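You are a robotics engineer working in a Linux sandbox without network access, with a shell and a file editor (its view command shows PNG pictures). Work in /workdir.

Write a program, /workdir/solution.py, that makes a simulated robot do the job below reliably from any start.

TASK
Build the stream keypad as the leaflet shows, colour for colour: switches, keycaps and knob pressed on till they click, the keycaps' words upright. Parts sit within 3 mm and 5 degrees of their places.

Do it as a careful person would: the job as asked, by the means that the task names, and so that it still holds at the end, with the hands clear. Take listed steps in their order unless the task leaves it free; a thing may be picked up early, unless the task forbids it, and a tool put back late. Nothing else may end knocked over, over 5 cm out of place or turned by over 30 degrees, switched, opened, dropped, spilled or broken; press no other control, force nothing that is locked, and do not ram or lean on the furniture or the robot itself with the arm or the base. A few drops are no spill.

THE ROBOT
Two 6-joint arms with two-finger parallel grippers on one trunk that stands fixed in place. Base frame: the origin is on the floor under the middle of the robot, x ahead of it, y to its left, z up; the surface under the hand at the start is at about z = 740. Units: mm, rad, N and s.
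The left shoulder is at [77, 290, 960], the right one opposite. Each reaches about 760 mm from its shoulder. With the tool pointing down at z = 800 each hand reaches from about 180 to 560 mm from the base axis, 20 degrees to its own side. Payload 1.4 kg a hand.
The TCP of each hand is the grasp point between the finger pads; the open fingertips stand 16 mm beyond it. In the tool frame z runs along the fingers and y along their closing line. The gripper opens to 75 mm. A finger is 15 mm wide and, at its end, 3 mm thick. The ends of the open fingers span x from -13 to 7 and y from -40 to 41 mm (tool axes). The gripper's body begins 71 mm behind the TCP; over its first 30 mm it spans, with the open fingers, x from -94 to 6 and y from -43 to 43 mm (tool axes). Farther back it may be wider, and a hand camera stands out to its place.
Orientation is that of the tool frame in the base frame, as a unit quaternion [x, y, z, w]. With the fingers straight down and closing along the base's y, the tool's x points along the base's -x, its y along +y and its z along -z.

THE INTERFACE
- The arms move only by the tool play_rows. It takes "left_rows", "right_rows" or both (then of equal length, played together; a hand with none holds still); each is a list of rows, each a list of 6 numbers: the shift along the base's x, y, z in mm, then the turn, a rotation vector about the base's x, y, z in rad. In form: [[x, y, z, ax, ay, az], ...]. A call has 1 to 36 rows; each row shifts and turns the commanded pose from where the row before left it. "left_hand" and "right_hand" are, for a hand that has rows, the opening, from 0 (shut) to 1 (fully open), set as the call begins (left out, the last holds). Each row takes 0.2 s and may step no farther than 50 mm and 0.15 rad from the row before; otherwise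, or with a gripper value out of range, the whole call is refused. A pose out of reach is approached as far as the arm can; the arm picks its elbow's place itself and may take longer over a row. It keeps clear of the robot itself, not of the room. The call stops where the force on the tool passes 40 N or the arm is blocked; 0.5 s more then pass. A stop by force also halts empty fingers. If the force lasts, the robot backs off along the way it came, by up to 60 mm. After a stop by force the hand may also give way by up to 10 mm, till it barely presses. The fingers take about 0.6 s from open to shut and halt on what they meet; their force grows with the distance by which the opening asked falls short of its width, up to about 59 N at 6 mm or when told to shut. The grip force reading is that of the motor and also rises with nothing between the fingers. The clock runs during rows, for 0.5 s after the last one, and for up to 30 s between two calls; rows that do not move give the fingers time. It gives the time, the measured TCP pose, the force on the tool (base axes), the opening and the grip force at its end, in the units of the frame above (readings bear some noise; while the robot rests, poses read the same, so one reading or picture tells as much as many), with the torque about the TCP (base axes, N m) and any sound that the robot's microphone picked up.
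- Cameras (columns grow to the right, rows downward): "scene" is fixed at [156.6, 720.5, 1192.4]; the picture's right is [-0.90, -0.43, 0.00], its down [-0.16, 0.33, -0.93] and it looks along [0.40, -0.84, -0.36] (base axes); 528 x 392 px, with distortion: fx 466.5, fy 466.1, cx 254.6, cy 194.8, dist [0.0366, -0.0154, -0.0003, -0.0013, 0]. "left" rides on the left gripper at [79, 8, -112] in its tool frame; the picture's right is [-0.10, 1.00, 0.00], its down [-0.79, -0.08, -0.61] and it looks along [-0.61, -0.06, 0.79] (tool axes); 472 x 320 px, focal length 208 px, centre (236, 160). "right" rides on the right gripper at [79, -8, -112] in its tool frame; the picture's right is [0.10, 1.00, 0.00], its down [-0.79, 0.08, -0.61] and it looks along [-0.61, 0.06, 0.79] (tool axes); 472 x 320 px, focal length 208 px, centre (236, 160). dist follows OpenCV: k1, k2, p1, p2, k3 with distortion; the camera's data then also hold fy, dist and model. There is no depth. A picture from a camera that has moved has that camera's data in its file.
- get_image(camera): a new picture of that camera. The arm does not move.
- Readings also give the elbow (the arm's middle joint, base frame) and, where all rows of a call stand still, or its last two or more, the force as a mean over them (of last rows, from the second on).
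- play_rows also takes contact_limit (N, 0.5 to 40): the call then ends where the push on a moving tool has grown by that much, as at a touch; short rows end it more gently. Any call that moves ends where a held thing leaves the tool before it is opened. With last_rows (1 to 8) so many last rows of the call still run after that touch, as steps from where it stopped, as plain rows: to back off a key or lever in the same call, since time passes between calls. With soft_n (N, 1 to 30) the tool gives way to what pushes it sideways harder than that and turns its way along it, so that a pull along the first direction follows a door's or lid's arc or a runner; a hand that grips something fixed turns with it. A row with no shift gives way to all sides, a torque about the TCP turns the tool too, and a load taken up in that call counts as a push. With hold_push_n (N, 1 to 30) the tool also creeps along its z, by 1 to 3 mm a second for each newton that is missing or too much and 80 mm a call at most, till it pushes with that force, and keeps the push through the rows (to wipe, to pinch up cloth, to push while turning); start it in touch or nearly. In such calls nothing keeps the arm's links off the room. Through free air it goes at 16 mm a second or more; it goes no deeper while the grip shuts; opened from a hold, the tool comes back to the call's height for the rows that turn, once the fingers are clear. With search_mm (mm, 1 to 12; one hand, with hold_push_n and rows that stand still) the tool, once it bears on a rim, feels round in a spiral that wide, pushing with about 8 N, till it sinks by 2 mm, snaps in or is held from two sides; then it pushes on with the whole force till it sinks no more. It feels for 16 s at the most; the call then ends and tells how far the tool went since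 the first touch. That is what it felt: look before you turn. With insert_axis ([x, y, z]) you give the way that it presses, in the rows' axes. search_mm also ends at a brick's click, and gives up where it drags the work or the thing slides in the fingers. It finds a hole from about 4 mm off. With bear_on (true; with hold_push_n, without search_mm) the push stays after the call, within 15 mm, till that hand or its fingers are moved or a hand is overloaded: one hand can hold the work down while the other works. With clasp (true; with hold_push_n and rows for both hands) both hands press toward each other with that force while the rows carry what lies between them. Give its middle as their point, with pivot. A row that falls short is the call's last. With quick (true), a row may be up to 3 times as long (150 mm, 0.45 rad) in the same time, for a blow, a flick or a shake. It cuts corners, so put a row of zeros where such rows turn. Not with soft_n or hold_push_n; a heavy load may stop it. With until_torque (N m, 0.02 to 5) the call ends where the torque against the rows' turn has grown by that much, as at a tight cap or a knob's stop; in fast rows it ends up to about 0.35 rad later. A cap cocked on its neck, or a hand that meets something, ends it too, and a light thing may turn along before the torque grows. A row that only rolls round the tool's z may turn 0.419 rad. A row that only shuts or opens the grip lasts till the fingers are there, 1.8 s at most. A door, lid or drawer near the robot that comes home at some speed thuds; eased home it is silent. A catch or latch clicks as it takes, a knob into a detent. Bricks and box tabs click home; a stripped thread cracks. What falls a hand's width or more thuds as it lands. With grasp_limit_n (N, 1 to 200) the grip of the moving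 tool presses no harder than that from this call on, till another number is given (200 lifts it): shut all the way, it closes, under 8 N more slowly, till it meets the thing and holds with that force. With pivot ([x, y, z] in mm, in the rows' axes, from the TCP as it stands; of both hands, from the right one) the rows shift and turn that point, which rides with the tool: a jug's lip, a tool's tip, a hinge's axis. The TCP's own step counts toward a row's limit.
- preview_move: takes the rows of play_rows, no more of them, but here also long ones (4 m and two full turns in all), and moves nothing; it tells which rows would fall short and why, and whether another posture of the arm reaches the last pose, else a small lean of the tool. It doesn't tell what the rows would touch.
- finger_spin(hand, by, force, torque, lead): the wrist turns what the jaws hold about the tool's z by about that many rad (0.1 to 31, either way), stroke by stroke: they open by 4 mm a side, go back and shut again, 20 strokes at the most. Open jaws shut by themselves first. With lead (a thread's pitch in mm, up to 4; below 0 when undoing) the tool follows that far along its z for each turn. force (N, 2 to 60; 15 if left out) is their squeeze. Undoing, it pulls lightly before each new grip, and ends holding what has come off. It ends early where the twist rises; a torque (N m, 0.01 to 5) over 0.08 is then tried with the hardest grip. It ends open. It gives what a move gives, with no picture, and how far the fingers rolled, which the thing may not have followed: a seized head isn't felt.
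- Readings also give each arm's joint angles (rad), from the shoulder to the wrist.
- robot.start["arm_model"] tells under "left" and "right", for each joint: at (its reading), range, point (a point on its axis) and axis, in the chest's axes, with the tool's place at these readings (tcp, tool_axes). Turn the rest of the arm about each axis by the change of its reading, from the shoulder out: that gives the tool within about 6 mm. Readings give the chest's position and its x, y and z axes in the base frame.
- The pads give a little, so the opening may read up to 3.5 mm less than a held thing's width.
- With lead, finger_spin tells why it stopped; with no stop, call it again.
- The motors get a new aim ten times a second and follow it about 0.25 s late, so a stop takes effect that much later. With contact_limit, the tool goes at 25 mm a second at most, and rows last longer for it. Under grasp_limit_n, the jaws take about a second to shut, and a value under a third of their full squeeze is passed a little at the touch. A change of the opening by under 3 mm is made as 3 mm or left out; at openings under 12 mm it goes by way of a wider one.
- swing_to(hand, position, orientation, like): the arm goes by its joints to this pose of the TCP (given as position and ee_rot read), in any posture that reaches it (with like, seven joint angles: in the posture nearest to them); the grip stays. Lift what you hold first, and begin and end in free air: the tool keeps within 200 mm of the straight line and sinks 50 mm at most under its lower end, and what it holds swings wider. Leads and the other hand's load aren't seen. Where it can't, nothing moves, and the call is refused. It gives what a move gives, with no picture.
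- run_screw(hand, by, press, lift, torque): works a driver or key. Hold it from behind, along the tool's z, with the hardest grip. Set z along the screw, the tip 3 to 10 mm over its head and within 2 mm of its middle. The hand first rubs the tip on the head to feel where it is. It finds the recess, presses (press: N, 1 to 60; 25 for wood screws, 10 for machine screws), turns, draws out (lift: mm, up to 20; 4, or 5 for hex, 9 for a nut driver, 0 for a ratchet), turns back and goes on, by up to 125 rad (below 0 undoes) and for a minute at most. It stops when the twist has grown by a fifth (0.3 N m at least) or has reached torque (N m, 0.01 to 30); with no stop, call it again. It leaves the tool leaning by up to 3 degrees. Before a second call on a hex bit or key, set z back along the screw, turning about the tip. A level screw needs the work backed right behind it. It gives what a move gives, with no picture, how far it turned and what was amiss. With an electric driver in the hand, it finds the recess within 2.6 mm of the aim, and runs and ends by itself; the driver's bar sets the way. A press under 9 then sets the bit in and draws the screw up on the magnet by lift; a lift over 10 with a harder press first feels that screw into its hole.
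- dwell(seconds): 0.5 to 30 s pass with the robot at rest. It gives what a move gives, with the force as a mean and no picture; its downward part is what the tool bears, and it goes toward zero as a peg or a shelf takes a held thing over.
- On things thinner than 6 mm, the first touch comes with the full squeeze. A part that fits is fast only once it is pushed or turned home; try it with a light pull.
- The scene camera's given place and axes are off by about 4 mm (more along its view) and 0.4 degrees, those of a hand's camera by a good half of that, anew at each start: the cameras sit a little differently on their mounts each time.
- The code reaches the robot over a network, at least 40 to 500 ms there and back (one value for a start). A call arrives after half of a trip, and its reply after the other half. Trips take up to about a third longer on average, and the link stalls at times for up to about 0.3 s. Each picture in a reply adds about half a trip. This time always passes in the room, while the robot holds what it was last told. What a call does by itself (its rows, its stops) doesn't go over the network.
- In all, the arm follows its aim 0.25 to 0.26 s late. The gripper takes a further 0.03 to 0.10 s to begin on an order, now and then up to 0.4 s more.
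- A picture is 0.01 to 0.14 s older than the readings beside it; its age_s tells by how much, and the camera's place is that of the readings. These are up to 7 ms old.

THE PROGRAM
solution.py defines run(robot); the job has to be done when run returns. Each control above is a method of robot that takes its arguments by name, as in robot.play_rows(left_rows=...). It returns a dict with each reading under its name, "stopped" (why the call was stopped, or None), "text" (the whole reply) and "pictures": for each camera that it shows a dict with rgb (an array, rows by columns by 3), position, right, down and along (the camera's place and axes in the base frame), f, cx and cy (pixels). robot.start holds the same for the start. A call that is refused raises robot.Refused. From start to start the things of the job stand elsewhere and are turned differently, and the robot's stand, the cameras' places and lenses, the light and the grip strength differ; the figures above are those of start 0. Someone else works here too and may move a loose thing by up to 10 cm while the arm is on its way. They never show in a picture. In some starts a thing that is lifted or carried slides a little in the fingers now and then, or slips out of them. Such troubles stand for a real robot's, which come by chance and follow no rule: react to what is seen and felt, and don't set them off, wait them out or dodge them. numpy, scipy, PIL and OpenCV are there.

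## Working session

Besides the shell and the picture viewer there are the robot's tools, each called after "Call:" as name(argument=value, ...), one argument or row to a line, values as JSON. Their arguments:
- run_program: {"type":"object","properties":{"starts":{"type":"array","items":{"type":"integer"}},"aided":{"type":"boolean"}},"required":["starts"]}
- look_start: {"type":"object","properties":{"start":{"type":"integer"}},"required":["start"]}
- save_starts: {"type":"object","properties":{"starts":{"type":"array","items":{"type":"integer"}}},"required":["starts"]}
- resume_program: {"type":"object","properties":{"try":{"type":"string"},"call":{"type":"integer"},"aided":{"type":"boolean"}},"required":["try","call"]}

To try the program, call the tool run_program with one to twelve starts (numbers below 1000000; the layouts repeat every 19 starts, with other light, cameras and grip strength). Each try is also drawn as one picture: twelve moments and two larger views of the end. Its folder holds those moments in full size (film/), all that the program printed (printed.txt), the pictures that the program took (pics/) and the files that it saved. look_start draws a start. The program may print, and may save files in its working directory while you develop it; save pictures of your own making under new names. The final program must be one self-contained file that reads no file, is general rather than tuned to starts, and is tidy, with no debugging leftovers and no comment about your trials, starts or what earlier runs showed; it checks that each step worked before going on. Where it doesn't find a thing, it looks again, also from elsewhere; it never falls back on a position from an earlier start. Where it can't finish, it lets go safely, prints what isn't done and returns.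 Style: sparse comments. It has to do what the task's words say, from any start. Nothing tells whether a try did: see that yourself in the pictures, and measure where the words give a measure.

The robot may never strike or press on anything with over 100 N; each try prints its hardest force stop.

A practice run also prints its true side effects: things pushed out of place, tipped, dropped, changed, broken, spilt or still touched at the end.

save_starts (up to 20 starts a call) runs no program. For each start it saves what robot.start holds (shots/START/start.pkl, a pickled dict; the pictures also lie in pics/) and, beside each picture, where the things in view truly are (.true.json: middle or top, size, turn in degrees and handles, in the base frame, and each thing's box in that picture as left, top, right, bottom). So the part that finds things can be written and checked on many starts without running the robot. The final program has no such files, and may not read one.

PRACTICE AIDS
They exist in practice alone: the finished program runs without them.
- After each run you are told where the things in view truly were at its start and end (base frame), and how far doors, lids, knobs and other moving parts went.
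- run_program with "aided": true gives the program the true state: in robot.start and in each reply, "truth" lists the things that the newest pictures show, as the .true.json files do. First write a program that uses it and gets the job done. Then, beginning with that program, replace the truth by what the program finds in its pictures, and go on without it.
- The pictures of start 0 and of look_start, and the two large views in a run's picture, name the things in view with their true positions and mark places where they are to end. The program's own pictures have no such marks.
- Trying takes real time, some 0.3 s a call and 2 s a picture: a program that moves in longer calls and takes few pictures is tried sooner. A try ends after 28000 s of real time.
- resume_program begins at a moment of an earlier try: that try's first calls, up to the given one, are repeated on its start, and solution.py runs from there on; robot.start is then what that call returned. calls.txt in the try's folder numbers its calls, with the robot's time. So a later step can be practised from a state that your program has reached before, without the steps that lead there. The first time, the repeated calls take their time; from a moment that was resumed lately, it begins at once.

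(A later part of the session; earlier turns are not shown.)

```bash
cd /workdir && awk '$1>=409 && $1<=775' runs/047_start12/out.txt | grep -v "hover\|track" | cut -c1-190
```

```text
411   seen green keycap right [442.5 -83.6 740. ] areas [325.] gains [956.] margin 218 [ 2.3  0.   0.1 -0. ] | ERR [0.6 0.5 0.5] dyaw 0 tilt 0/0
413   seen green keycap right [442.5 -84.  740. ] areas [326. 274.] gains [ 960. 1022.] margin 213 [ 4.5  0.   0.2 -0. ] | ERR [0.6 0.1 0.5] dyaw 0 tilt 0/0
413 plan green keycap cost 3.0 left direct opening 22.5 hold [ 0.9 -0.  21.3] tool z [ 0.5 -0.4 -0.8] yaw -40
421   at part [-0.3 -1.6  1.2] [-0.6 -1.6  1.5]
422   gripped 16.9 [-0.6 -0.   3.1]
423   hold [ 1.7 -0.2 22.7] planned [ 0.9 -0.  21.3] turn [-0.3  0.5 -0.1] {'board': (14, 13), 'case': (0, 0)}
423   lost green [444.7 -89.3 740. ]
424 put [368.8  87.9 758.3] tool z [ 0.5 -0.4 -0.8] part z [ 0. -0.  1.]
425 STOP left stopped in row 23 (left hand): the held thing left the tool; the commanded pose is now the measured one [-0.4 -0.8  1.9]
425 TROUBLE something slipped out of the left hand ['    return all(self.answer(self.robot.play_rows(**{self.name + "_rows": rows[i:i + 36]}, **options))', '    raise Trouble("something slip
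428   search green [368.  90.   0.]
430   noted green [356. 117.   0.] 0.94
432   seen green keycap left [359.2 114.8 744.8] areas [317.] gains [506.] margin 13 [ 0. -0. -0. -0.] | ERR [2.2 0.5 4.6] dyaw 90 tilt 30/180
434   seen green keycap left [356.9 112.9 744.5] areas [326. 366.] gains [520. 649.] margin 1 [ 0.1 -0.   0.1  0. ] | ERR [ 0.2 -1.7  4.3] dyaw 180 tilt 27/180
436   seen green keycap left [357.1 114.7 745.6] areas [326. 366. 324.] gains [505. 647. 763.] margin 6 [0.1 0.1 0.  0.1] | ERR [-0.2 -0.3  5.4] dyaw 92 tilt 28/180
438   seen green keycap left [354.4 110.4 740. ] areas [313. 378. 318. 370.] gains [367. 554. 587. 840.] margin 33 [0.2 0.1 0.1 0.1] | ERR [-0.5 -5.8  0.5] dyaw 1 tilt 0/180
440   seen green keycap left [356.9 118.2 740. ] areas [318. 367. 323. 369. 293.] gains [349. 552. 597. 829. 609.] margin 17 [0.2 0.  0.1 0.2] | ERR [2.  2.  0.5] dyaw 1 tilt 0/180
440 plan green keycap cost 1.2 left direct opening 27.5 hold [ 2.7 -0.  18.4] tool z [-0.2 -0.2 -1. ] yaw -140
447   at part [0.1 0.1 0.3] [-1.2 -0.2  1.4]
448   gripped 17.4 [ 0.3 -0.3  3.7]
449   hold [ 4.4 -0.1 18.4] planned [ 2.7 -0.  18.4] turn [ 0.2  0.1 -0.3] {'board': (26, 26), 'case': (0, 0)}
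449   lost green [356.1 116.2 740. ]
450 put [379.   80.7 759. ] tool z [ 0.2 -0.2 -1. ] part z [0. 0. 1.]
455   put at [ 0.1 -0.1 -0.4] [ 0.7 -0.5  5. ]
460   seen green keycap left [380.6  80.4 744.8] areas [362.] gains [568.] margin 69 [ 0. -0.  0.  0.] | ERR [ 0.2 -0.2  4.8] dyaw 91 tilt 26/180
462   seen green keycap left [380.5  79.  744. ] areas [351. 363.] gains [519. 650.] margin 14 [ 0.1 -0.   0.   0. ] | ERR [ 0.9 -0.8  4.1] dyaw 93 tilt 24/180
464   seen green keycap left [380.8  82.  745.8] areas [317. 363. 360.] gains [507. 623. 740.] margin 7 [ 0.2 -0.  -0.  -0. ] | ERR [ 0.5 -0.3  5.6] dyaw 88 tilt 29/180
466   seen green keycap left [376.3  76.1 740. ] areas [333. 372. 345. 355.] gains [248. 597. 604. 787.] margin 11 [0.2 0.1 0.  0. ] | ERR [-1.6 -5.1  0.5] dyaw 91 tilt 0/180
469   seen green keycap right [378.4  83.5 740. ] areas [308. 383. 345. 357. 320.] gains [387. 604. 604. 788. 589.] margin 32 [0.3 0.2 0.2 0.1] | ERR [0.5 2.2 0.5] dyaw 0 tilt 0/180
469 plan green keycap cost 0.6 left direct opening 27.5 hold [ 2.7  0.  18.4] tool z [ 0.2 -0.2 -1. ] yaw -34
477   at part [-0.3  0.3 -0.7] [-0.5 -0.3  1.3]
478   gripped 17.4 [-1.1  0.2  3.1]
479   hold [ 3.5 -0.1 17.5] planned [ 2.7  0.  18.4] turn [ 0.2 -0.  -0. ] {'board': (73, 72), 'case': (10, 2)}
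479   lost green [378.   82.1 740. ]
480 put [378.6  81.1 757.8] tool z [ 0.2 -0.2 -1. ] part z [0. 0. 1.]
484   put at [-0.1  0.1 -0.7] [-1.1  0.   3.9]
489   seen green keycap left [382.6  79.  744.2] areas [336.] gains [520.] margin 49 [ 0. -0. -0.  0.] | ERR [-0.2  0.3  3.3] dyaw 91 tilt 22/180
491   seen green keycap left [382.7  79.2 745.1] areas [331. 339.] gains [517. 769.] margin 32 [ 0.1  0.1 -0.   0. ] | ERR [-0.4  0.   4.1] dyaw 3 tilt 25/180
491 plan green keycap cost 0.8 left direct opening 27.5 hold [ 3.3  0.  18.5] tool z [ 0.7 -0.2 -0.7] yaw -31
500   at part [ 1.  -0.8  0.8] [-0.1 -1.1  2.5]
501   gripped 17.4 [-0.6 -1.1  2.7]
502   hold [ 5.6 -0.4 18.3] planned [ 3.3  0.  18.5] turn [-0.5  0.6 -0.2] {'board': (24, 19), 'case': (0, 0)}
502   lost green [380.6  79.8 745.1]
503 put [379.9  80.6 759.8] tool z [ 0.2 -0.2 -1. ] part z [ 0.1 -0.   1. ]
507   put at [-1.7  0.9  6.4] [-1.9  0.9  8.4]
512   seen green keycap left [378.8  78.3 744.9] areas [369.] gains [612.] margin 42 [ 0.1 -0.   0.   0. ] | ERR [ 0.7 -0.1  4.8] dyaw 91 tilt 27/180
514   seen green keycap left [378.4  78.8 745.4] areas [351. 346.] gains [591. 777.] margin 10 [ 0.1  0.1 -0.   0. ] | ERR [ 0.2 -0.2  5.3] dyaw 4 tilt 27/180
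516   seen green keycap left [376.5  77.3 740. ] areas [337. 346. 372.] gains [268. 632. 679.] margin 1 [0.1 0.  0.1 0. ] | ERR [ 0.9 -1.8  0.5] dyaw 90 tilt 0/180
518   seen green keycap left [378.1  78.9 740. ] areas [334. 353. 368. 375.] gains [310. 643. 669. 726.] margin 8 [0.1 0.1 0.  0. ] | ERR [ 2.6 -0.3  0.5] dyaw 90 tilt 0/180
521   seen green keycap right [376.4  81.4 740. ] areas [319. 358. 373. 376. 333.] gains [390. 645. 670. 728. 641.] margin 15 [0.2 0.1 0.2 0.1] | ERR [0.9 2.2 0.5] dyaw -180 tilt 0/180
521   noted teal [ 524. -192.    0.] 0.53
521 plan green keycap cost 2.8 left via rest opening 27.5 hold [ 1.3 -0.  18.1] tool z [ 0.1  0.1 -1. ] yaw 57
529   at part [-0.2 -0.2 -0.2] [-0.9 -0.2  1.5]
530   gripped 16.9 [-0.4 -0.3  3.2]
531   hold [ 1.8 -0.  18. ] planned [ 1.3 -0.  18.1] turn [-0.1 -0.1  0.2] {'board': (14, 14), 'case': (30, 30)}
531   lost green [378.8  80.1 740. ]
532 put [380.6  80.9 758.1] tool z [-0.1 -0.1 -1. ] part z [-0.  0.  1.]
537   put at [-1.   0.6  0.2] [-1.8 -0.1  5.4]
542   seen green keycap left [381.7  81.1 743.8] areas [342.] gains [536.] margin 30 [ 0. -0. -0.  0.] | ERR [ 0.3 -0.3  3.9] dyaw -89 tilt 21/180
544   seen green keycap left [381.8  79.3 743.5] areas [334. 369.] gains [503. 623.] margin 19 [ 0.1 -0.   0.   0. ] | ERR [ 0.4 -1.7  3.6] dyaw -87 tilt 23/180
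546   seen green keycap left [382.3  81.7 744.7] areas [337. 367. 345.] gains [543. 629. 617.] margin 10 [ 0.1 -0.   0.1  0.1] | ERR [0.6 0.1 4.7] dyaw -90 tilt 25/180
548   seen green keycap left [381.7  81.6 744.7] areas [334. 359. 334. 351.] gains [543. 617. 721. 696.] margin 25 [ 0.2  0.1 -0.   0.1] | ERR [ 0.  -0.2  4.7] dyaw -177 tilt 24/180
548 plan green keycap cost 0.7 left direct opening 27.5 hold [ 2.9 -0.  18.4] tool z [ 0.6 -0.2 -0.7] yaw -31
557   at part [-0.1 -0.1  0.1] [-0.8 -0.7  2.2]
558   gripped 17.4 [-0.2 -0.6  1.8]
559   hold [ 3.  -0.4 19.1] planned [ 2.9 -0.  18.4] turn [-0.6  0.2 -0.4] {'board': (24, 19), 'case': (0, 0)}
559   lost green [381.6  81.5 744.7]
560 put [377.9  82.  759.5] tool z [ 0.2 -0.2 -1. ] part z [ 0. -0.  1.]
564   put at [-2.1  1.7  5.4] [-1.9  0.8  8.1]
569   seen green keycap left [376.   79.9 745.1] areas [361.] gains [582.] margin 38 [ 0.1 -0.   0.   0. ] | ERR [0.1 0.5 4.9] dyaw -90 tilt 28/180
571   seen green keycap left [375.5  80.2 745.3] areas [356. 329.] gains [577. 746.] margin 17 [0.1 0.  0.  0.1] | ERR [-0.4  0.3  5.2] dyaw -91 tilt 26/180
573   seen green keycap left [373.9  79.1 740. ] areas [324. 339. 375.] gains [324. 597. 689.] margin 19 [0.1 0.1 0.1 0. ] | ERR [ 0.5 -1.   0.5] dyaw -91 tilt 0/180
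575   seen green keycap left [375.2  80.5 740. ] areas [302. 345. 372. 380.] gains [386. 616. 679. 756.] margin 20 [0.2 0.  0.1 0.1] | ERR [1.8 0.4 0.5] dyaw -1 tilt 0/180
578   seen green keycap right [373.5  83.  740. ] areas [325. 341. 375. 382. 329.] gains [351. 604. 678. 763. 635.] margin 32 [0.2 0.1 0.2 0.1] | ERR [0.2 2.8 0.5] dyaw 0 tilt 0/180
578 plan green keycap cost 2.8 left via rest opening 27.5 hold [ 1.3 -0.  18.1] tool z [ 0.1  0.1 -1. ] yaw 55
588   at part [ 0.5 -0.   0.8] [0.8 0.8 2.2]
589   gripped 17.2 [-0.1 -0.5  3.8]
590   hold [ 2.5 -0.1 18.9] planned [ 1.3 -0.  18.1] turn [-0.3 -0.2  0.3] {'board': (12, 12), 'case': (31, 31)}
590   lost green [376.6  81.1 740. ]
591 put [380.4  80.3 759.1] tool z [-0.1 -0.1 -1. ] part z [-0.  0.  1.]
596   put at [-0.9  0.3 -0.3] [ 0.6 -1.4  5. ]
601   seen green keycap left [382.   80.4 743.7] areas [339.] gains [509.] margin 52 [ 0. -0. -0.  0.] | ERR [0.8 0.  3.8] dyaw 91 tilt 21/180
603   seen green keycap left [381.9  80.  744.4] areas [333. 369.] gains [506. 678.] margin 14 [ 0.1 -0.   0.   0. ] | ERR [1.2 0.6 4.5] dyaw 92 tilt 24/180
605   seen green keycap left [382.   81.  745.2] areas [329. 365. 341.] gains [516. 643. 743.] margin 2 [ 0.1 -0.   0.1  0.1] | ERR [0.3 0.1 5.1] dyaw 90 tilt 26/180
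607   seen green keycap left [381.6  80.9 740. ] areas [310. 371. 344. 357.] gains [287. 625. 615. 698.] margin 18 [0.2 0.1 0.1 0. ] | ERR [ 2.3 -0.3  0.5] dyaw 91 tilt 0/180
610   seen green keycap right [380.3  84.2 740. ] areas [302. 379. 354. 358. 336.] gains [345. 617. 636. 700. 605.] margin 40 [0.3 0.2 0.2 0.1] | ERR [1.  3.  0.5] dyaw 1 tilt 0/180
610 plan green keycap cost 0.6 left direct opening 27.5 hold [ 2.7 -0.  18.4] tool z [ 0.2 -0.2 -1. ] yaw -34
618   at part [-0.1 -0.2  0.1] [-0.6 -0.2  0.5]
619   gripped 17.2 [-0.9 -0.1  3.4]
620   hold [ 3.9 -0.1 18.3] planned [ 2.7 -0.  18.4] turn [-0.1  0.3 -0.2] {'board': (74, 74), 'case': (10, 3)}
620   lost green [379.9  81.8 740. ]
621 put [378.7  81.  758.7] tool z [ 0.2 -0.2 -1. ] part z [ 0. -0.  1.]
625   put at [ 0.3 -0.4 -0.4] [ 0.2 -0.9  1.5]
630   seen green keycap left [383.3  78.5 745.4] areas [329.] gains [503.] margin 16 [ 0. -0.  0.  0.] | ERR [ 0.4 -0.   4.2] dyaw 91 tilt 29/180
632   seen green keycap left [382.7  76.6 743.9] areas [336. 374.] gains [473. 642.] margin 20 [ 0.1 -0.   0.   0. ] | ERR [ 0.4 -1.3  2.8] dyaw 92 tilt 25/180
634   seen green keycap left [382.7  78.5 745. ] areas [338. 372. 328.] gains [517. 644. 691.] margin 30 [ 0.1 -0.   0.   0.1] | ERR [ 0.1 -0.3  3.9] dyaw 90 tilt 26/180
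634 plan green keycap cost 1.8 left direct opening 27.5 hold [ 3.  -0.  21.2] tool z [ 0.5  0.1 -0.8] yaw 55
641   at part [ 0.6 -0.4  1.1] [ 1.  -1.3  1.5]
642   gripped 0.0 [-1.  -0.3  2.2]
642 TROUBLE the fingers missed the green keycap ['    arm, direct = self.take(part, True)', '    raise Trouble("the fingers missed the %s" % part)']
647   seen green keycap left [396.1  76.7 743.4] areas [314.] gains [558.] margin 66 [ 0. -0. -0. -0.] | ERR [1.1 0.3 3.5] dyaw 90 tilt 21/180
649   seen green keycap left [396.4  77.1 744.2] areas [314. 357.] gains [531. 713.] margin 7 [ 0. -0.  0.  0.] | ERR [1.5 1.2 4.3] dyaw 92 tilt 23/180
651   seen green keycap left [396.7  78.4 740. ] areas [280. 380. 348.] gains [359. 560. 631.] margin 8 [0.2 0.  0.1 0. ] | ERR [3.5 1.  0.5] dyaw 90 tilt 0/180
653   seen green keycap left [392.9  74.2 740. ] areas [293. 367. 343. 349.] gains [291. 590. 630. 802.] margin 13 [0.2 0.  0.1 0.1] | ERR [-0.3 -3.1  0.5] dyaw 91 tilt 0/180
656   seen green keycap right [393.9  79.6 740. ] areas [282. 378. 364. 350. 344.] gains [389. 583. 660. 802. 614.] margin 21 [0.3 0.2 0.2 0.1] | ERR [0.7 2.2 0.5] dyaw 0 tilt 0/180
656 plan green keycap cost 0.7 left direct opening 27.5 hold [ 2.7  0.  18.4] tool z [ 0.3 -0.1 -1. ] yaw -25
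664   at part [ 0.4 -0.6  0.8] [-0.4  0.5  1.4]
665   gripped 17.2 [-0.8 -0.4  3.7]
666   hold [ 4.9  0.1 18.9] planned [ 2.7  0.  18.4] turn [-0.1  0.2 -0. ] {'board': (88, 85), 'case': (6, 0)}
666   lost green [393.4  78.2 740. ]
667 put [379.2  80.4 759.5] tool z [ 0.2 -0.2 -1. ] part z [ 0. -0.  1.]
671   put at [ 0.9 -0.6 -0.3] [-0.9 -1.   3.6]
676   seen green keycap left [384.4  76.1 743.4] areas [317.] gains [482.] margin 38 [ 0. -0. -0.  0.] | ERR [ 0.5 -0.3  3.5] dyaw 90 tilt 21/180
678   seen green keycap left [384.5  77.  745.1] areas [300. 336.] gains [493. 782.] margin 29 [0.1 0.1 0.  0. ] | ERR [-0.1 -0.3  5.1] dyaw 3 tilt 25/180
678 plan green keycap cost 1.1 left direct opening 27.5 hold [ 1.8 -0.  18.2] tool z [ 0.6 -0.1 -0.8] yaw -30
685   at part [-0.3  0.2 -0.3] [-0.4  0.3  1.2]
686   gripped 17.4 [-0.6 -0.3  2.9]
687   hold [ 0.7 -0.1 18.6] planned [ 1.8 -0.  18.2] turn [-0.7  0.5 -0.6] {'board': (93, 80), 'case': (5, 3)}
687   lost green [384.8  77.3 745.1]
688 put [378.1  81.6 759.1] tool z [ 0.1 -0.1 -1. ] part z [ 0. -0.  1.]
692   put at [-1.1  0.9  5.9] [-0.9 -0.3  9. ]
697   seen green keycap left [378.6  78.1 745. ] areas [316.] gains [492.] margin 32 [ 0.1 -0.  -0.   0. ] | ERR [-2.  -1.6  0.9] dyaw 86 tilt 27/155
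699   seen green keycap left [378.1  78.6 745.4] areas [306. 341.] gains [464. 766.] margin 7 [ 0.1  0.1 -0.   0. ] | ERR [-2.5 -1.7  1.4] dyaw -1 tilt 27/155
701   seen green keycap left [377.1  74.7 740. ] areas [300. 345. 362.] gains [197. 612. 599.] margin 2 [0.2 0.1 0.1 0. ] | ERR [-1.1 -5.6 -3.5] dyaw 86 tilt 0/155
703   seen green keycap left [374.9  77.4 740. ] areas [300. 338. 361. 372.] gains [245. 604. 597. 842.] margin 7 [0.2 0.1 0.1 0. ] | ERR [-3.2 -2.9 -3.5] dyaw 86 tilt 0/155
706   seen green keycap right [376.5  80.9 740. ] areas [296. 351. 385. 372. 330.] gains [287. 623. 587. 835. 617.] margin 20 [0.2 0.2 0.2 0.2] | ERR [-1.5  0.6 -3.5] dyaw -4 tilt 0/155
706 plan green keycap cost 0.6 left direct opening 27.5 hold [ 2.7 -0.  18.4] tool z [ 0.2 -0.2 -1. ] yaw -35
714   at part [ 0.9 -0.   0.1] [-0.7 -0.6  2.2]
715   gripped 17.2 [-0.3 -0.5  2.8]
716   hold [ 4.8 -0.2 18.3] planned [ 2.7 -0.  18.4] turn [ 0.   0.2 -0.2] {'board': (77, 75), 'case': (11, 2)}
716   lost green [376.3  80.  740. ]
717 put [379.4  80.6 758.9] tool z [ 0.2 -0.2 -1. ] part z [ 0. -0.  1.]
721   put at [-0.1 -0.  -0.4] [-0.5  0.1  3.5]
726   seen green keycap left [382.6  79.1 744.8] areas [324.] gains [492.] margin 35 [ 0. -0. -0.  0.] | ERR [0.2 0.4 4.7] dyaw 91 tilt 26/180
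728   seen green keycap left [382.2  78.7 744.7] areas [324. 365.] gains [473. 716.] margin 17 [ 0. -0.  0.  0.] | ERR [0.9 1.2 4.7] dyaw 93 tilt 24/180
730   seen green keycap left [382.1  79.1 745.2] areas [324. 363. 337.] gains [497. 631. 762.] margin 6 [ 0.1  0.1 -0.   0. ] | ERR [-0.4  0.   5.1] dyaw 4 tilt 26/180
732   seen green keycap left [379.   77.7 740. ] areas [304. 381. 345. 364.] gains [217. 615. 620. 826.] margin 26 [0.2 0.1 0.  0. ] | ERR [-1.  -1.7  0.5] dyaw 91 tilt 0/180
735   seen green keycap right [380.5  82.1 740. ] areas [295. 379. 351. 363. 333.] gains [267. 613. 629. 830. 611.] margin 36 [0.2 0.2 0.2 0.1] | ERR [0.5 2.7 0.5] dyaw -0 tilt 0/180
735 plan green keycap cost 0.7 left direct opening 27.5 hold [ 2.7 -0.  18.4] tool z [ 0.2 -0.2 -1. ] yaw -35
745   at part [ 0.5 -0.1  0.6] [-0.3 -0.7  2.2]
746   gripped 17.4 [-0.9  0.1  3.3]
747   hold [ 4.3 -0.1 18.8] planned [ 2.7 -0.  18.4] turn [0.1 0.2 0.1] {'board': (78, 76), 'case': (13, 3)}
747   lost green [380.2  80.6 740. ]
748 put [378.9  80.8 759.2] tool z [ 0.2 -0.2 -1. ] part z [ 0. -0.  1.]
752   put at [-0.4 -0.2 -0.8] [ 0.3 -0.5  2.8]
757   seen green keycap left [382.7  79.  744.6] areas [323.] gains [503.] margin 37 [ 0. -0. -0.  0.] | ERR [0.5 0.2 4.6] dyaw 91 tilt 25/180
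759   seen green keycap left [383.   78.4 743.9] areas [320. 359.] gains [469. 659.] margin 10 [ 0.1 -0.   0.   0. ] | ERR [1.4 0.5 4. ] dyaw 92 tilt 24/180
761   seen green keycap left [382.9  79.2 744.7] areas [327. 363. 343.] gains [498. 622. 629.] margin 28 [0.1 0.  0.  0.1] | ERR [0.6 0.4 4.7] dyaw 90 tilt 25/180
761 plan green keycap cost 2.0 left direct opening 27.5 hold [ 3.6 -0.  21.3] tool z [ 0.5  0.1 -0.8] yaw 55
768   at part [0.7 0.1 0.6] [ 0.  -1.4  3.2]
769   gripped 0.0 [-0.4 -0.6  1.8]
769 TROUBLE the fingers missed the green keycap ['    arm, direct = self.take(part, True)', '    raise Trouble("the fingers missed the %s" % part)']
772 CKPT greenkeycap 772 cpu 176
774   seen orange keycap left [467.2 264.4 749. ] areas [459.] gains [1472.] margin 207 [ 1.9 -0.   0.7 -0. ] | ERR [0.7 0.2 0.5] dyaw -0 tilt 0/0
```

```bash
cd /workdir && wc -l src/*.py && cat src/kin.py src/cam.py src/edges.py src/arm.py
```

```text
   283 src/arm.py
   262 src/bench.py
    26 src/cam.py
    97 src/dev.py
   127 src/edges.py
   131 src/flat.py
   383 src/job.py
    83 src/kin.py
   183 src/plan.py
   198 src/scout.py
    45 src/scout0.py
   224 src/solid.py
    59 src/word.py
  2101 total
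from contextlib import suppress
from functools import lru_cache
from itertools import product

import numpy as np
import cv2
from scipy.ndimage import gaussian_filter1d, maximum_filter1d
from scipy.optimize import least_squares
from scipy.spatial.transform import Rotation

UP = np.array([0, 0, 1.0])
DEG = np.pi / 180


def rot(v):
    return cv2.Rodrigues(np.asarray(v, float))[0]


def rotvec(R):
    axis = np.array([R[2, 1] - R[1, 2], R[0, 2] - R[2, 0], R[1, 0] - R[0, 1]]) / 2
    sine, cosine = np.linalg.norm(axis), (np.trace(R) - 1) / 2
    return axis * np.arctan2(sine, cosine) / (sine + 1e-12) if cosine > -0.9 else Rotation.from_matrix(R).as_rotvec()


def wrap(angle):
    return (angle + np.pi) % (2 * np.pi) - np.pi


def heading(v):
    return np.arctan2(v[1], v[0])


def unit(v):
    return v / (np.linalg.norm(v) + 1e-12)


def tool_axes(yaw, lean=0.0):
    """Fingers down, camera toward the robot; then leaning away from the camera and turned about z."""
    return rot([0, 0, yaw]) @ rot([0, -lean, 0]) @ np.diag([-1.0, 1.0, -1.0])


class Kinematics:
    def __init__(self, model, chest):
        use = [i for i, r in enumerate(model["range"]) if r[1] > r[0]]
        self.use = use
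        self.at = np.array(model["at"])[use]
        self.lo, self.hi = np.array(model["range"])[use].T
        self.point = np.array(model["point"])[use] + chest
        self.axis = np.array(model["axis"])[use]
        self.axis /= np.linalg.norm(self.axis, axis=1)[:, None]
        self.tcp = np.array(model["tcp"]) + chest
        u, _, vt = np.linalg.svd(np.array(model["tool_axes"]).T)
        self.axes = u @ vt

    def forward(self, q):
        R, t = np.eye(3), np.zeros(3)
        points, axes = [], []
        for p, a, d in zip(self.point, self.axis, q - self.at):
            points.append(R @ p + t)
            axes.append(R @ a)
            S = rot(a * d)
            t = t + R @ (p - S @ p)
            R = R @ S
        tcp = R @ self.tcp + t
        axes = np.array(axes)
        J = np.vstack([np.cross(axes, tcp - np.array(points)).T, axes.T])
        return tcp, R @ self.axes, J

    def inverse(self, p, R, q=None):
        q = self.at.copy() if q is None else np.array(q, float)
        w = np.array([1, 1, 1, 200, 200, 200.0])
        misses = [np.inf] * 4
        for _ in range(60):
            p0, R0, J = self.forward(q)
            e = np.r_[p - p0, rotvec(R @ R0.T)] * w
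            misses.append(np.linalg.norm(e))
            if misses[-1] < 0.05 or misses[-1] > 0.97 * misses[-5]:
                break
            J = J * w[:, None]
            dq = np.linalg.solve(J.T @ J + 20 * np.eye(6), J.T @ e)
            dq *= min(1, 0.4 / np.abs(dq).max())
            q = np.clip(q + dq, self.lo, self.hi)
        return q, misses[-1]


class View:
    """A picture with the place of its camera: axes holds the picture's right, down and along as columns."""

    def __init__(self, pic):
        self.rgb = np.ascontiguousarray(pic["rgb"])
        self.size = np.array(self.rgb.shape[1::-1])
        self.image = self.rgb.astype(np.float32)
        self.f = np.array([pic["f"], pic.get("fy", pic["f"])], float)
        self.c = np.array([pic["cx"], pic["cy"]], float) - 0.5
        self.at = np.array(pic["position"], float)
        u, _, vt = np.linalg.svd(np.array([pic["right"], pic["down"], pic["along"]], float).T)
        self.axes = u @ vt

    def pixel(self, points):
        q = (np.asarray(points, float) - self.at) @ self.axes
        return q[..., :2] / np.maximum(q[..., 2:], 1.0) * self.f + self.c

    def ray(self, pixels):
        xy = (np.asarray(pixels, float) - self.c) / self.f
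        return np.concatenate([xy, np.ones_like(xy[..., :1])], -1) @ self.axes.T

    def on_level(self, pixels, z):
        d = self.ray(pixels)
        return self.at + d * ((z - self.at[2]) / np.minimum(d[..., 2:], -1e-3))


LIGHT, GREEN, BRASS = range(3)
MIXES = np.array([[1 / 3, 1 / 3, 1 / 3], [-0.5, 1, -0.5], [0.7, 0.3, -1]], np.float32)
TIP = 14.1


def sample(image, pixels):
    shape = pixels.shape[:-1]
    if not pixels.size:
        return np.zeros(shape + image.shape[2:], image.dtype)
    flat = np.ascontiguousarray(pixels.reshape(shape[0], -1, 2), np.float32)
    out = cv2.remap(image, flat, None, cv2.INTER_LINEAR, borderMode=cv2.BORDER_REPLICATE)
    return out.reshape(shape + image.shape[2:])


def edge(a, b, channel, step, line=False, sigma=0.35):
    """Samples on a level edge, with the higher value on its left seen from above; a line is a thin bright stripe.
    Columns: point, direction, channel, line, sigma in pixels."""
    a, b = np.array(a, float), np.array(b, float)
    length = np.linalg.norm(b - a)
    n = max(1, int(length / step))
    t = (np.arange(n)[:, None] + 0.5) / n
    return np.c_[a + t * (b - a), np.tile(np.r_[(b - a) / length, channel, line, sigma], (n, 1))]


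def outline(u, v, a, b, z, channel, step, trim=1.5, **kw):
    """The four edges of a rectangle of half sides a and b; z may differ for front, right, back and left."""
    c = np.array([(u - a, v - b), (u + a, v - b), (u + a, v + b), (u - a, v + b)], float)
    out = []
    for i, h in enumerate(np.broadcast_to(z, 4)):
        p, q = c[i], c[(i + 1) % 4]
        d = (q - p) / np.linalg.norm(q - p) * trim
        out.append(edge([*(p + d), h], [*(q - d), h], channel, step, **kw))
    return np.vstack(out)


def flipped(edges):
    return edges * [1, 1, 1, -1, -1, -1, 1, 1, 1]


def moved(edges, R, t):
    return np.c_[edges[:, :3] @ R.T + t, edges[:, 3:6] @ R.T, edges[:, 6:]]


def find_edges(view, edges, reach, hidden):
    """Seeks each sample across its edge. Gives the pixel found, the normal and a weight (0 where none is found)."""
    at = view.pixel(edges[:, :3])
    along = view.pixel(edges[:, :3] + edges[:, 3:6]) - at
    along /= np.linalg.norm(along, axis=1, keepdims=True) + 1e-9
    normal = np.c_[-along[:, 1], along[:, 0]]
    half = int(np.ceil(2 * reach)) + 6
    s = np.arange(-half, half + 1) / 2
    grid = at[:, None] + s[None, :, None] * normal[:, None]
    rgb = sum(sample(view.image, grid + k * along[:, None]) for k in (-2, -1, 0, 1, 2)) / 5
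    value = np.einsum("nsc,nc->ns", rgb, MIXES[edges[:, 6].astype(int)])
    step = gaussian_filter1d(value, 1.5, axis=1, order=1, mode="nearest") * -4.5
    stripe = gaussian_filter1d(value, 2.0, axis=1, order=2, mode="nearest") * -16
    reply = np.where(edges[:, 7:8] > 0, stripe, step)
    blocked = sample(hidden, grid) > 0
    blocked |= (grid < 2).any(-1) | (grid > view.size - 3).any(-1)
    blocked = maximum_filter1d(blocked.view(np.uint8), 7, axis=1) > 0
    peak = (reply > np.roll(reply, 1, 1)) & (reply >= np.roll(reply, -1, 1)) & (np.abs(s) <= reach) & ~blocked
    score = np.where(peak, reply * np.exp(-0.5 * (s / reach) ** 2), -1)
    k = np.clip(score.argmax(1), 1, 2 * half - 1)
    i = np.arange(len(k))
    a, b, c = reply[i, k - 1], reply[i, k], reply[i, k + 1]
    offset = s[k] + 0.25 * (c - a) / np.maximum(2 * b - a - c, 1e-6)
    seen = ~blocked[:, half] & ((edges[:, :3] - view.at) @ view.axes[:, 2] > 25)
    found = seen & (score[i, k] > 0) & (b > np.where(edges[:, 7] > 0, 2.0, 5.0))
    weight = found / (edges[:, 8] ** 2 + (2.0 / np.maximum(b, 1)) ** 2)
    return at + np.where(found, offset, 0)[:, None] * normal, normal, weight, seen


def pixel_rate(view, points, normal):
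    """How the pixel moves along the normal as the point moves."""
    q = (points - view.at) @ view.axes
    z = np.maximum(q[:, 2], 1.0)
    g = normal * view.f / z[:, None]
    return np.c_[g, -(g * q[:, :2]).sum(1) / z] @ view.axes.T


def finger_edges(width):
    corners = np.array([(6.5, 7.45, -15), (5.9, 2.7, TIP), (5.9, 0, TIP), (-6.1, 0, TIP), (-31, 0.8, -15)])
    out = []
    for side in (-1, 1):
        c = (corners + [0, width / 2, 0]) * [1, side, 1]
        for i, step in enumerate((3.5, 2, 2.9, 6)):
            out.append(edge(*c[i:i + 2][::-side], LIGHT, step))
    return np.vstack(out)


def finger_hulls(width):
    tip = [(5.9, 0, TIP), (5.9, 2.7, TIP), (-6.1, 0, TIP), (-6.1, 2.7, TIP)]
    knee = [(6.5, 0, -15), (6.5, 7.5, -15), (-31, 0, -15), (-31, 5, -15)]
    base = [(9, 0, -66), (9, 27, -66), (9, 24, -52), (-90, 0, -60)]
    return [(np.array(part, float) + [0, width / 2, 0]) * [1, side, 1]
            for side in (-1, 1) for part in (tip + knee, knee + base)]


def cover(view, hulls, grow=0):
    mask = np.zeros(view.size[::-1], np.uint8)
    for points in hulls:
        if ((points - view.at) @ view.axes[:, 2]).min() > 5:
            hull = cv2.convexHull(np.round(np.clip(view.pixel(points), -2000, 2000) * 8).astype(np.int32))
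            cv2.fillConvexPoly(mask, hull, 255, shift=3)
    return cv2.dilate(mask, np.ones((2 * grow + 1,) * 2, np.uint8))


def box(u, v, a, b, low, high):
    return np.array([(u + i * a, v + j * b, z) for i in (-1, 1) for j in (-1, 1) for z in (low, high)], float)


@lru_cache(None)
def gripper_points(opening):
    """Points over the fingers, the body and the camera, in the tool's axes."""
    points = [*product((63, 79, 95), range(-24, 25, 12), (-130, -114, -98)), *box(-44, 0, 50, 45, -100, -71)]
    for z in (TIP + 1, 12, 9, 6, 2, -3, -9, -15, -27, -40, -55):
        back, front, thick = (np.interp(z, (-66, -15, TIP), v) for v in ((-90, -31, -6.1), (9, 6.5, 5.9), (27, 7.5, 2.7)))
        points += product(np.linspace(back, front, 5 if z > 0 else 8), np.outer((-1, 1), (opening / 2, opening / 2 + thick)).flat, [z])
    return np.array(points)


def stand_gap(p, R):
    """How far the camera and the gripper's body are from the robot's stand."""
    centres = np.array([(79, 0, -112), (-44, 0, -85)]) @ R.T + p
    return (np.linalg.norm(np.maximum(centres[:, ::2] - (161, 835), 0), axis=1) - (36, 92)).min()


class Belief:
    """One Gaussian over the arms' errors and the places of the flat things."""

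    def __init__(self):
        self.slot, self.mean, self.cov = {}, np.zeros(0), np.zeros((0, 0))

    def reset(self, name, mean, sigma):
        if name not in self.slot:
            n, k = len(self.mean), len(sigma)
            self.slot[name] = slice(n, n + k)
            self.mean, self.cov = np.pad(self.mean, (0, k)), np.pad(self.cov, (0, k))
        self.fade(name, 0, sigma)
        self.mean[self.slot[name]] = mean

    def fade(self, name, keep, sigma):
        s, scale = self.slot[name], np.ones(len(self.mean))
        scale[s] = keep
        self.mean *= scale
        self.cov *= np.outer(scale, scale)
        self.cov[s, s] += np.diag(np.square(sigma))

    def __getitem__(self, name):
        return self.mean[self.slot[name]]


class Trouble(Exception):
    """A step did not work."""


class Hold:
    """How a thing with these points sits in a hand, in the tool's axes."""

    def __init__(self, tool, p, R, points, width=0.0, part=None):
        self.p, self.R, self.width, self.part = (p - tool[0]) @ tool[1], tool[1].T @ R, width, part
        self.points = points @ self.R.T + self.p

    def thing(self, p, R):
        return p + R @ self.p, R @ self.R

    def tool(self, p, R):
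        return p - R @ self.R.T @ self.p, R @ self.R.T


class Arm:
    """One arm. Its errors are six joint offsets, a tool shift, the sag of four joints and the slack of three."""
    ERRORS = np.r_[0.02, 0.02, 0.03, 0.04, 0.04, 0.07, [1.5] * 3, 0.01, 0.02, 0.01, 0.02, [0.001] * 3]
    SLACK, LOOSE = np.array([0.003, 0.0015, 0.0012]), [0, 4, 5]
    PLAY = np.array([0.002, 0.003, 0.004, 0.004, 0.004, 0.005])
    FRICTION, LOADED = np.array([7, 1, 0, 6.4, 9, 12]) / 1e3, np.array([0, 57, 45, 200, 0, 0]) / 1e6
    STIFFNESS = np.array([80, 80, 80, 10, 10, 10]) * 1e3

    def __init__(self, name, robot, belief, sounds):
        self.name, self.robot, self.belief, self.sounds = name, robot, belief, sounds
        self.side = 1 if name == "left" else -1
        start = robot.start
        self.kin = Kinematics(start["arm_model"][name], np.array(start["chest position"]))
        belief.reset(name, np.r_[np.zeros(13), self.SLACK], self.ERRORS)
        belief.reset(name + " play", 0, self.PLAY)
        self.q, self.hold, self.parked, self.adrift = self.kin.at.copy(), None, False, False
        self.take(start)
        self.aim, self.lead, self.bias, self.strain = self.q.copy(), np.zeros(6), np.zeros(6), np.zeros(3)
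        view = View(start["pictures"][name])
        p, R = self.sent = self.kin.forward(self.q)[:2]
        self.mount_at, self.mount_axes = R.T @ (view.at - p), R.T @ view.axes

    def take(self, reply):
        """Keeps the readings; the tool's position refines the coarser joint angles."""
        q = np.array(reply[self.name + "_joint angles"])[self.kin.use]
        p, _, J = self.kin.forward(q)
        J = J[:3]
        miss = np.array(reply[self.name + "_position"]) - p
        q = q + J.T @ np.linalg.solve(J @ J.T + np.eye(3) * (0.06 / 0.0004) ** 2, miss)
        keep = np.exp(-np.abs(q - self.q).sum() / 0.6)
        self.belief.fade(self.name + " play", keep, self.PLAY * np.sqrt(1 - keep ** 2))
        self.q, self.reply = q, reply
        self.listen(reply)
        self.width = reply[self.name + "_gripper_width"]
        self.force = np.array(reply.get(self.name + "_mean force", reply[self.name + "_force"]))

    def listen(self, reply):
        if reply.get("heard"):
            self.sounds.append(reply["heard"])

    def levers(self, q):
        """The arm of the gripper's weight about each joint."""
        _, R, J = self.kin.forward(q)
        return -(J[:3].T + np.cross(J[3:].T, R @ [-44, 0, -130]))[:, 2]

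    def model(self, q, strain):
        """The true pose at these readings, its Jacobian, and its rate with the arm's errors."""
        e, slack = self.belief[self.name], -np.tanh(strain / 0.004)
        lever = self.levers(q)[1:5] / 300
        q = q + e[:6] + np.r_[0, e[9:13] * lever, 0] + self.belief[self.name + " play"]
        q[self.LOOSE] += e[13:] * slack
        p, R, J = self.kin.forward(q)
        rate = np.c_[J, np.r_[R, np.zeros((3, 3))], J[:, 1:5] * lever, J[:, self.LOOSE] * slack]
        return p + R @ e[6:9], R, J, rate

    def pose(self):
        return self.model(self.q, self.strain)[:2]

    def joints(self, p, R, near=None, strain=np.zeros(3)):
        """The readings at which the tool truly has this pose."""
        q = self.q if near is None else near
        for _ in range(3):
            p1, R1, _ = self.kin.forward(q)
            p2, R2 = self.model(q, strain)[:2]
            q, miss = self.kin.inverse(p + p1 - p2, R1 @ R2.T @ R, q)
        if miss > 0.5:
            raise Trouble("the %s arm does not reach %s" % (self.name, np.round(p)))
        return q

    def bearing(self, p):
        return heading(p - self.kin.point[0])

    def radius(self, p):
        return np.linalg.norm((p - self.kin.point[0])[:2])

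    def seed(self, p):
        return np.r_[-self.bearing(p), 1.2, 1.5, 0.8, np.pi / 2, 0]

    def effort(self, p, R):
        """How awkward this pose is: it grows near the joints' ends and with a straight elbow."""
        try:
            q = self.joints(p, R, self.seed(p))
        except Trouble:
            return np.inf
        spare = np.minimum(q - self.kin.lo, self.kin.hi - q)
        if spare.min() < 0.04 or stand_gap(p, R) < 8:
            return np.inf
        return 4 * np.maximum(0.25 - spare, 0).sum() + 3 * max(0.75 - spare[2], 0) ** 2 + 0.15 * abs(q[4] - np.pi / 2)

    def rows(self, aims):
        """Turns joint aims into rows of the tool; what rounding leaves over goes into the next row."""
        rows, band = [], self.FRICTION[self.LOOSE] + self.SLACK
        p0, R0 = self.sent
        for q in aims:
            p, R, _ = self.kin.forward(q)
            for left in range(int(max(np.linalg.norm(p - p0) / 49, np.linalg.norm(rotvec(R @ R0.T)) / 0.145)) + 1, 0, -1):
                shift, turn = np.round((p - p0) / left, 1), np.round(rotvec(R @ R0.T) / left, 3)
                rows.append([*shift.tolist(), *turn.tolist()])
                p0, R0 = p0 + shift, rot(turn) @ R0
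            self.strain = np.clip(self.strain + (q - self.aim)[self.LOOSE], -band, band)
            self.aim = q
        self.sent = p0, R0
        return rows

    def answer(self, reply):
        """Takes the reply to a move, and tells whether the move ran through."""
        self.take(reply)
        self.parked = False
        if reply["stopped"]:
            dbg("STOP", self.name, reply["stopped"], self.force)
            self.aim, self.lead, self.sent = self.q.copy(), np.zeros(6), self.kin.forward(self.q)[:2]
            self.adrift = True
        if self.hold and (self.width < self.hold.width - 4 or "left the tool" in (reply["stopped"] or "")):
            self.hold = None
            raise Trouble("something slipped out of the %s hand" % self.name)
        return not reply["stopped"]

    def resume(self):
        """After a stop or a release the commanded pose is unknown; a swing to where the tool is sets it again."""
        p, R = self.sent = self.kin.forward(self.q)[:2]
        self.aim, self.lead, self.adrift = self.q.copy(), np.zeros(6), False
        self.answer(self.robot.swing_to(hand=self.name, position=p.tolist(), orientation=Rotation.from_matrix(R).as_quat().tolist(),
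                                        like=self.reply[self.name + "_joint angles"]))

    def play(self, aims, opening=None, **options):
        rows = self.rows(aims)
        if opening is not None:
            options[self.name + "_hand"] = float(np.clip(opening / 75, 0, 1))
        return all(self.answer(self.robot.play_rows(**{self.name + "_rows": rows[i:i + 36]}, **options))
                   for i in range(0, len(rows), 36))

    def line(self, *poses, step=40):
        """Joint readings along straight lines through these poses."""
        (p0, R0), path = self.pose(), [self.q]
        for p, R in poses:
            w = rotvec(R @ R0.T)
            n = int(max(np.linalg.norm(p - p0) / step, np.linalg.norm(w) / (step * 0.0033))) + 1
            for t in np.arange(1, n + 1) / n:
                path.append(self.joints(p0 + t * (p - p0), rot(t * w) @ R0, path[-1]))
            p0, R0 = np.array(p, float), R
        return path

    def aims(self, path):
        """Each joint's aim leads by its friction; the last step is eased."""
        path, aims = list(path), []
        path[-1:] = [path[-1] + (path[-2] - path[-1]) * k for k in (0.3, 0.08, 0)]
        for a, b in zip(path, path[1:]):
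            self.lead = np.clip(self.lead + (b - a) / 0.001, -1, 1)
            aims.append(b + self.lead * (self.FRICTION + self.LOADED * np.abs(self.levers(b))) + self.bias)
        return aims

    def follow(self, path, **options):
        return self.play(self.aims(path), **options)

    def go(self, path, **options):
        """Moves through free air, and lands on the path's end if it is too far off."""
        p, R = self.model(path[-1], np.zeros(3))[:2]
        if not self.follow(path, **options) or (np.linalg.norm(self.pose()[0] - p) > 12 and not self.land(p, R)):
            raise Trouble("the %s arm was stopped on its way" % self.name)
        if np.linalg.norm(self.pose()[0] - p) > 25:
            self.adrift = True
            raise Trouble("the %s arm does not get to %s" % (self.name, np.round(p)))

    def lift(self, rise, step=5, **options):
        p, R = self.pose()
        self.follow(self.line((p + rise * UP, R), step=step), **options)
        if self.adrift and rise >= 20:
            self.resume()

    def land(self, p, R, learn=0.6):
        """Comes down to a pose with each joint turning in the same way each time, so that what it misses by can be
        taken off next time."""
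        q = self.joints(p, R, strain=-np.ones(3) * 0.008)
        rate, shoulder, elbow = self.kin.forward(q)[2][2], np.array([0, -1, 0, 1, 0, 0]), np.array([0, 0, -0.035, 0.035, 0, 0])
        top = np.minimum(q + elbow + shoulder * (32 - rate @ elbow) / (rate @ shoulder), self.kin.hi)
        side = np.array([0.01, 0, 0, 0, 0.012, 0.02])
        down = [q + (top - q) * k for k in (1, 0.98, 0.75, 0.5, 0.25, 0)]
        done = self.follow([self.q, (self.q + top) / 2, top, top + side, top + side, top + side / 3] + down)
        self.bias = np.clip(self.bias + learn * (not self.adrift) * (q - self.q), -0.03, 0.03)
        return done

    def reach(self, p, R, within):
        """Lands on a pose beside or round a thing, and again if it is a little off."""
        for k in range(3):
            self.land(p, R, 0.4)
            miss = np.linalg.norm(self.pose()[0] - p)
            dbg("  at part", self.pose()[0] - p, self.force)
            if self.adrift or miss > 7 or np.linalg.norm(self.force) > 10:
                break
            if miss < within + 0.7 * k:
                return
        raise Trouble("the fingers do not get to their place")

    def push(self, force, rest, rows=4, stay=2):
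        """Bears down with about this force by aiming the soft joints beyond the aim at which they rest."""
        aim = rest - force * self.model(self.q, self.strain)[2][2] / self.STIFFNESS
        return self.play([self.aim + (aim - self.aim) * k / rows for k in range(1, rows + 1)] + [aim] * stay)

    def grip(self, opening):
        self.play([self.aim] * 4, opening)
        self.adrift |= opening > 0

    def look(self):
        reply = self.robot.get_image(camera=self.name)
        view = View(reply["pictures"][self.name])
        self.listen(reply)
        self.belief.fade(self.name + " play", 1, self.PLAY / 2)
        view.arm, view.q, view.strain, view.width = self, self.q, self.strain, self.width
        self.place_camera(view)
        view.fingers = cover(view, [h @ view.R.T + view.p for h in finger_hulls(self.width)], 1)
        view.fingers[218:] = 255
        load = [self.hold.points @ view.R.T + view.p] if self.hold else []
        view.gripper = cv2.dilate(view.fingers | cover(view, load), np.ones((7, 7), np.uint8))
        return view

    def fit_mount(self, views):
        """Finds where the camera sits from the outline of the open fingers."""
        given, blank = self.mount_at.copy(), np.zeros_like(views[0].gripper)
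        for reach in (7, 5, 3, 2):
            found = []
            for view in views:
                view.at, view.axes = self.mount_at, self.mount_axes
                edges = finger_edges(view.width)
                found.append((view, edges[:, :3], *find_edges(view, edges, reach, blank)[:3]))

            def misses(at):
                out = [(at - given) / 2.5]
                for view, points, pixels, normal, weight in found:
                    view.at = at
                    out.append(((view.pixel(points) - pixels) * normal).sum(1) * np.sqrt(weight))
                return np.concatenate(out)

            self.mount_at = least_squares(misses, self.mount_at, loss="cauchy", f_scale=reach / 2).x

    def place_camera(self, view):
        view.p, view.R, J, rate = self.model(view.q, view.strain)
        view.at, view.axes = view.p + view.R @ self.mount_at, view.R @ self.mount_axes
        return np.c_[rate, J]
```

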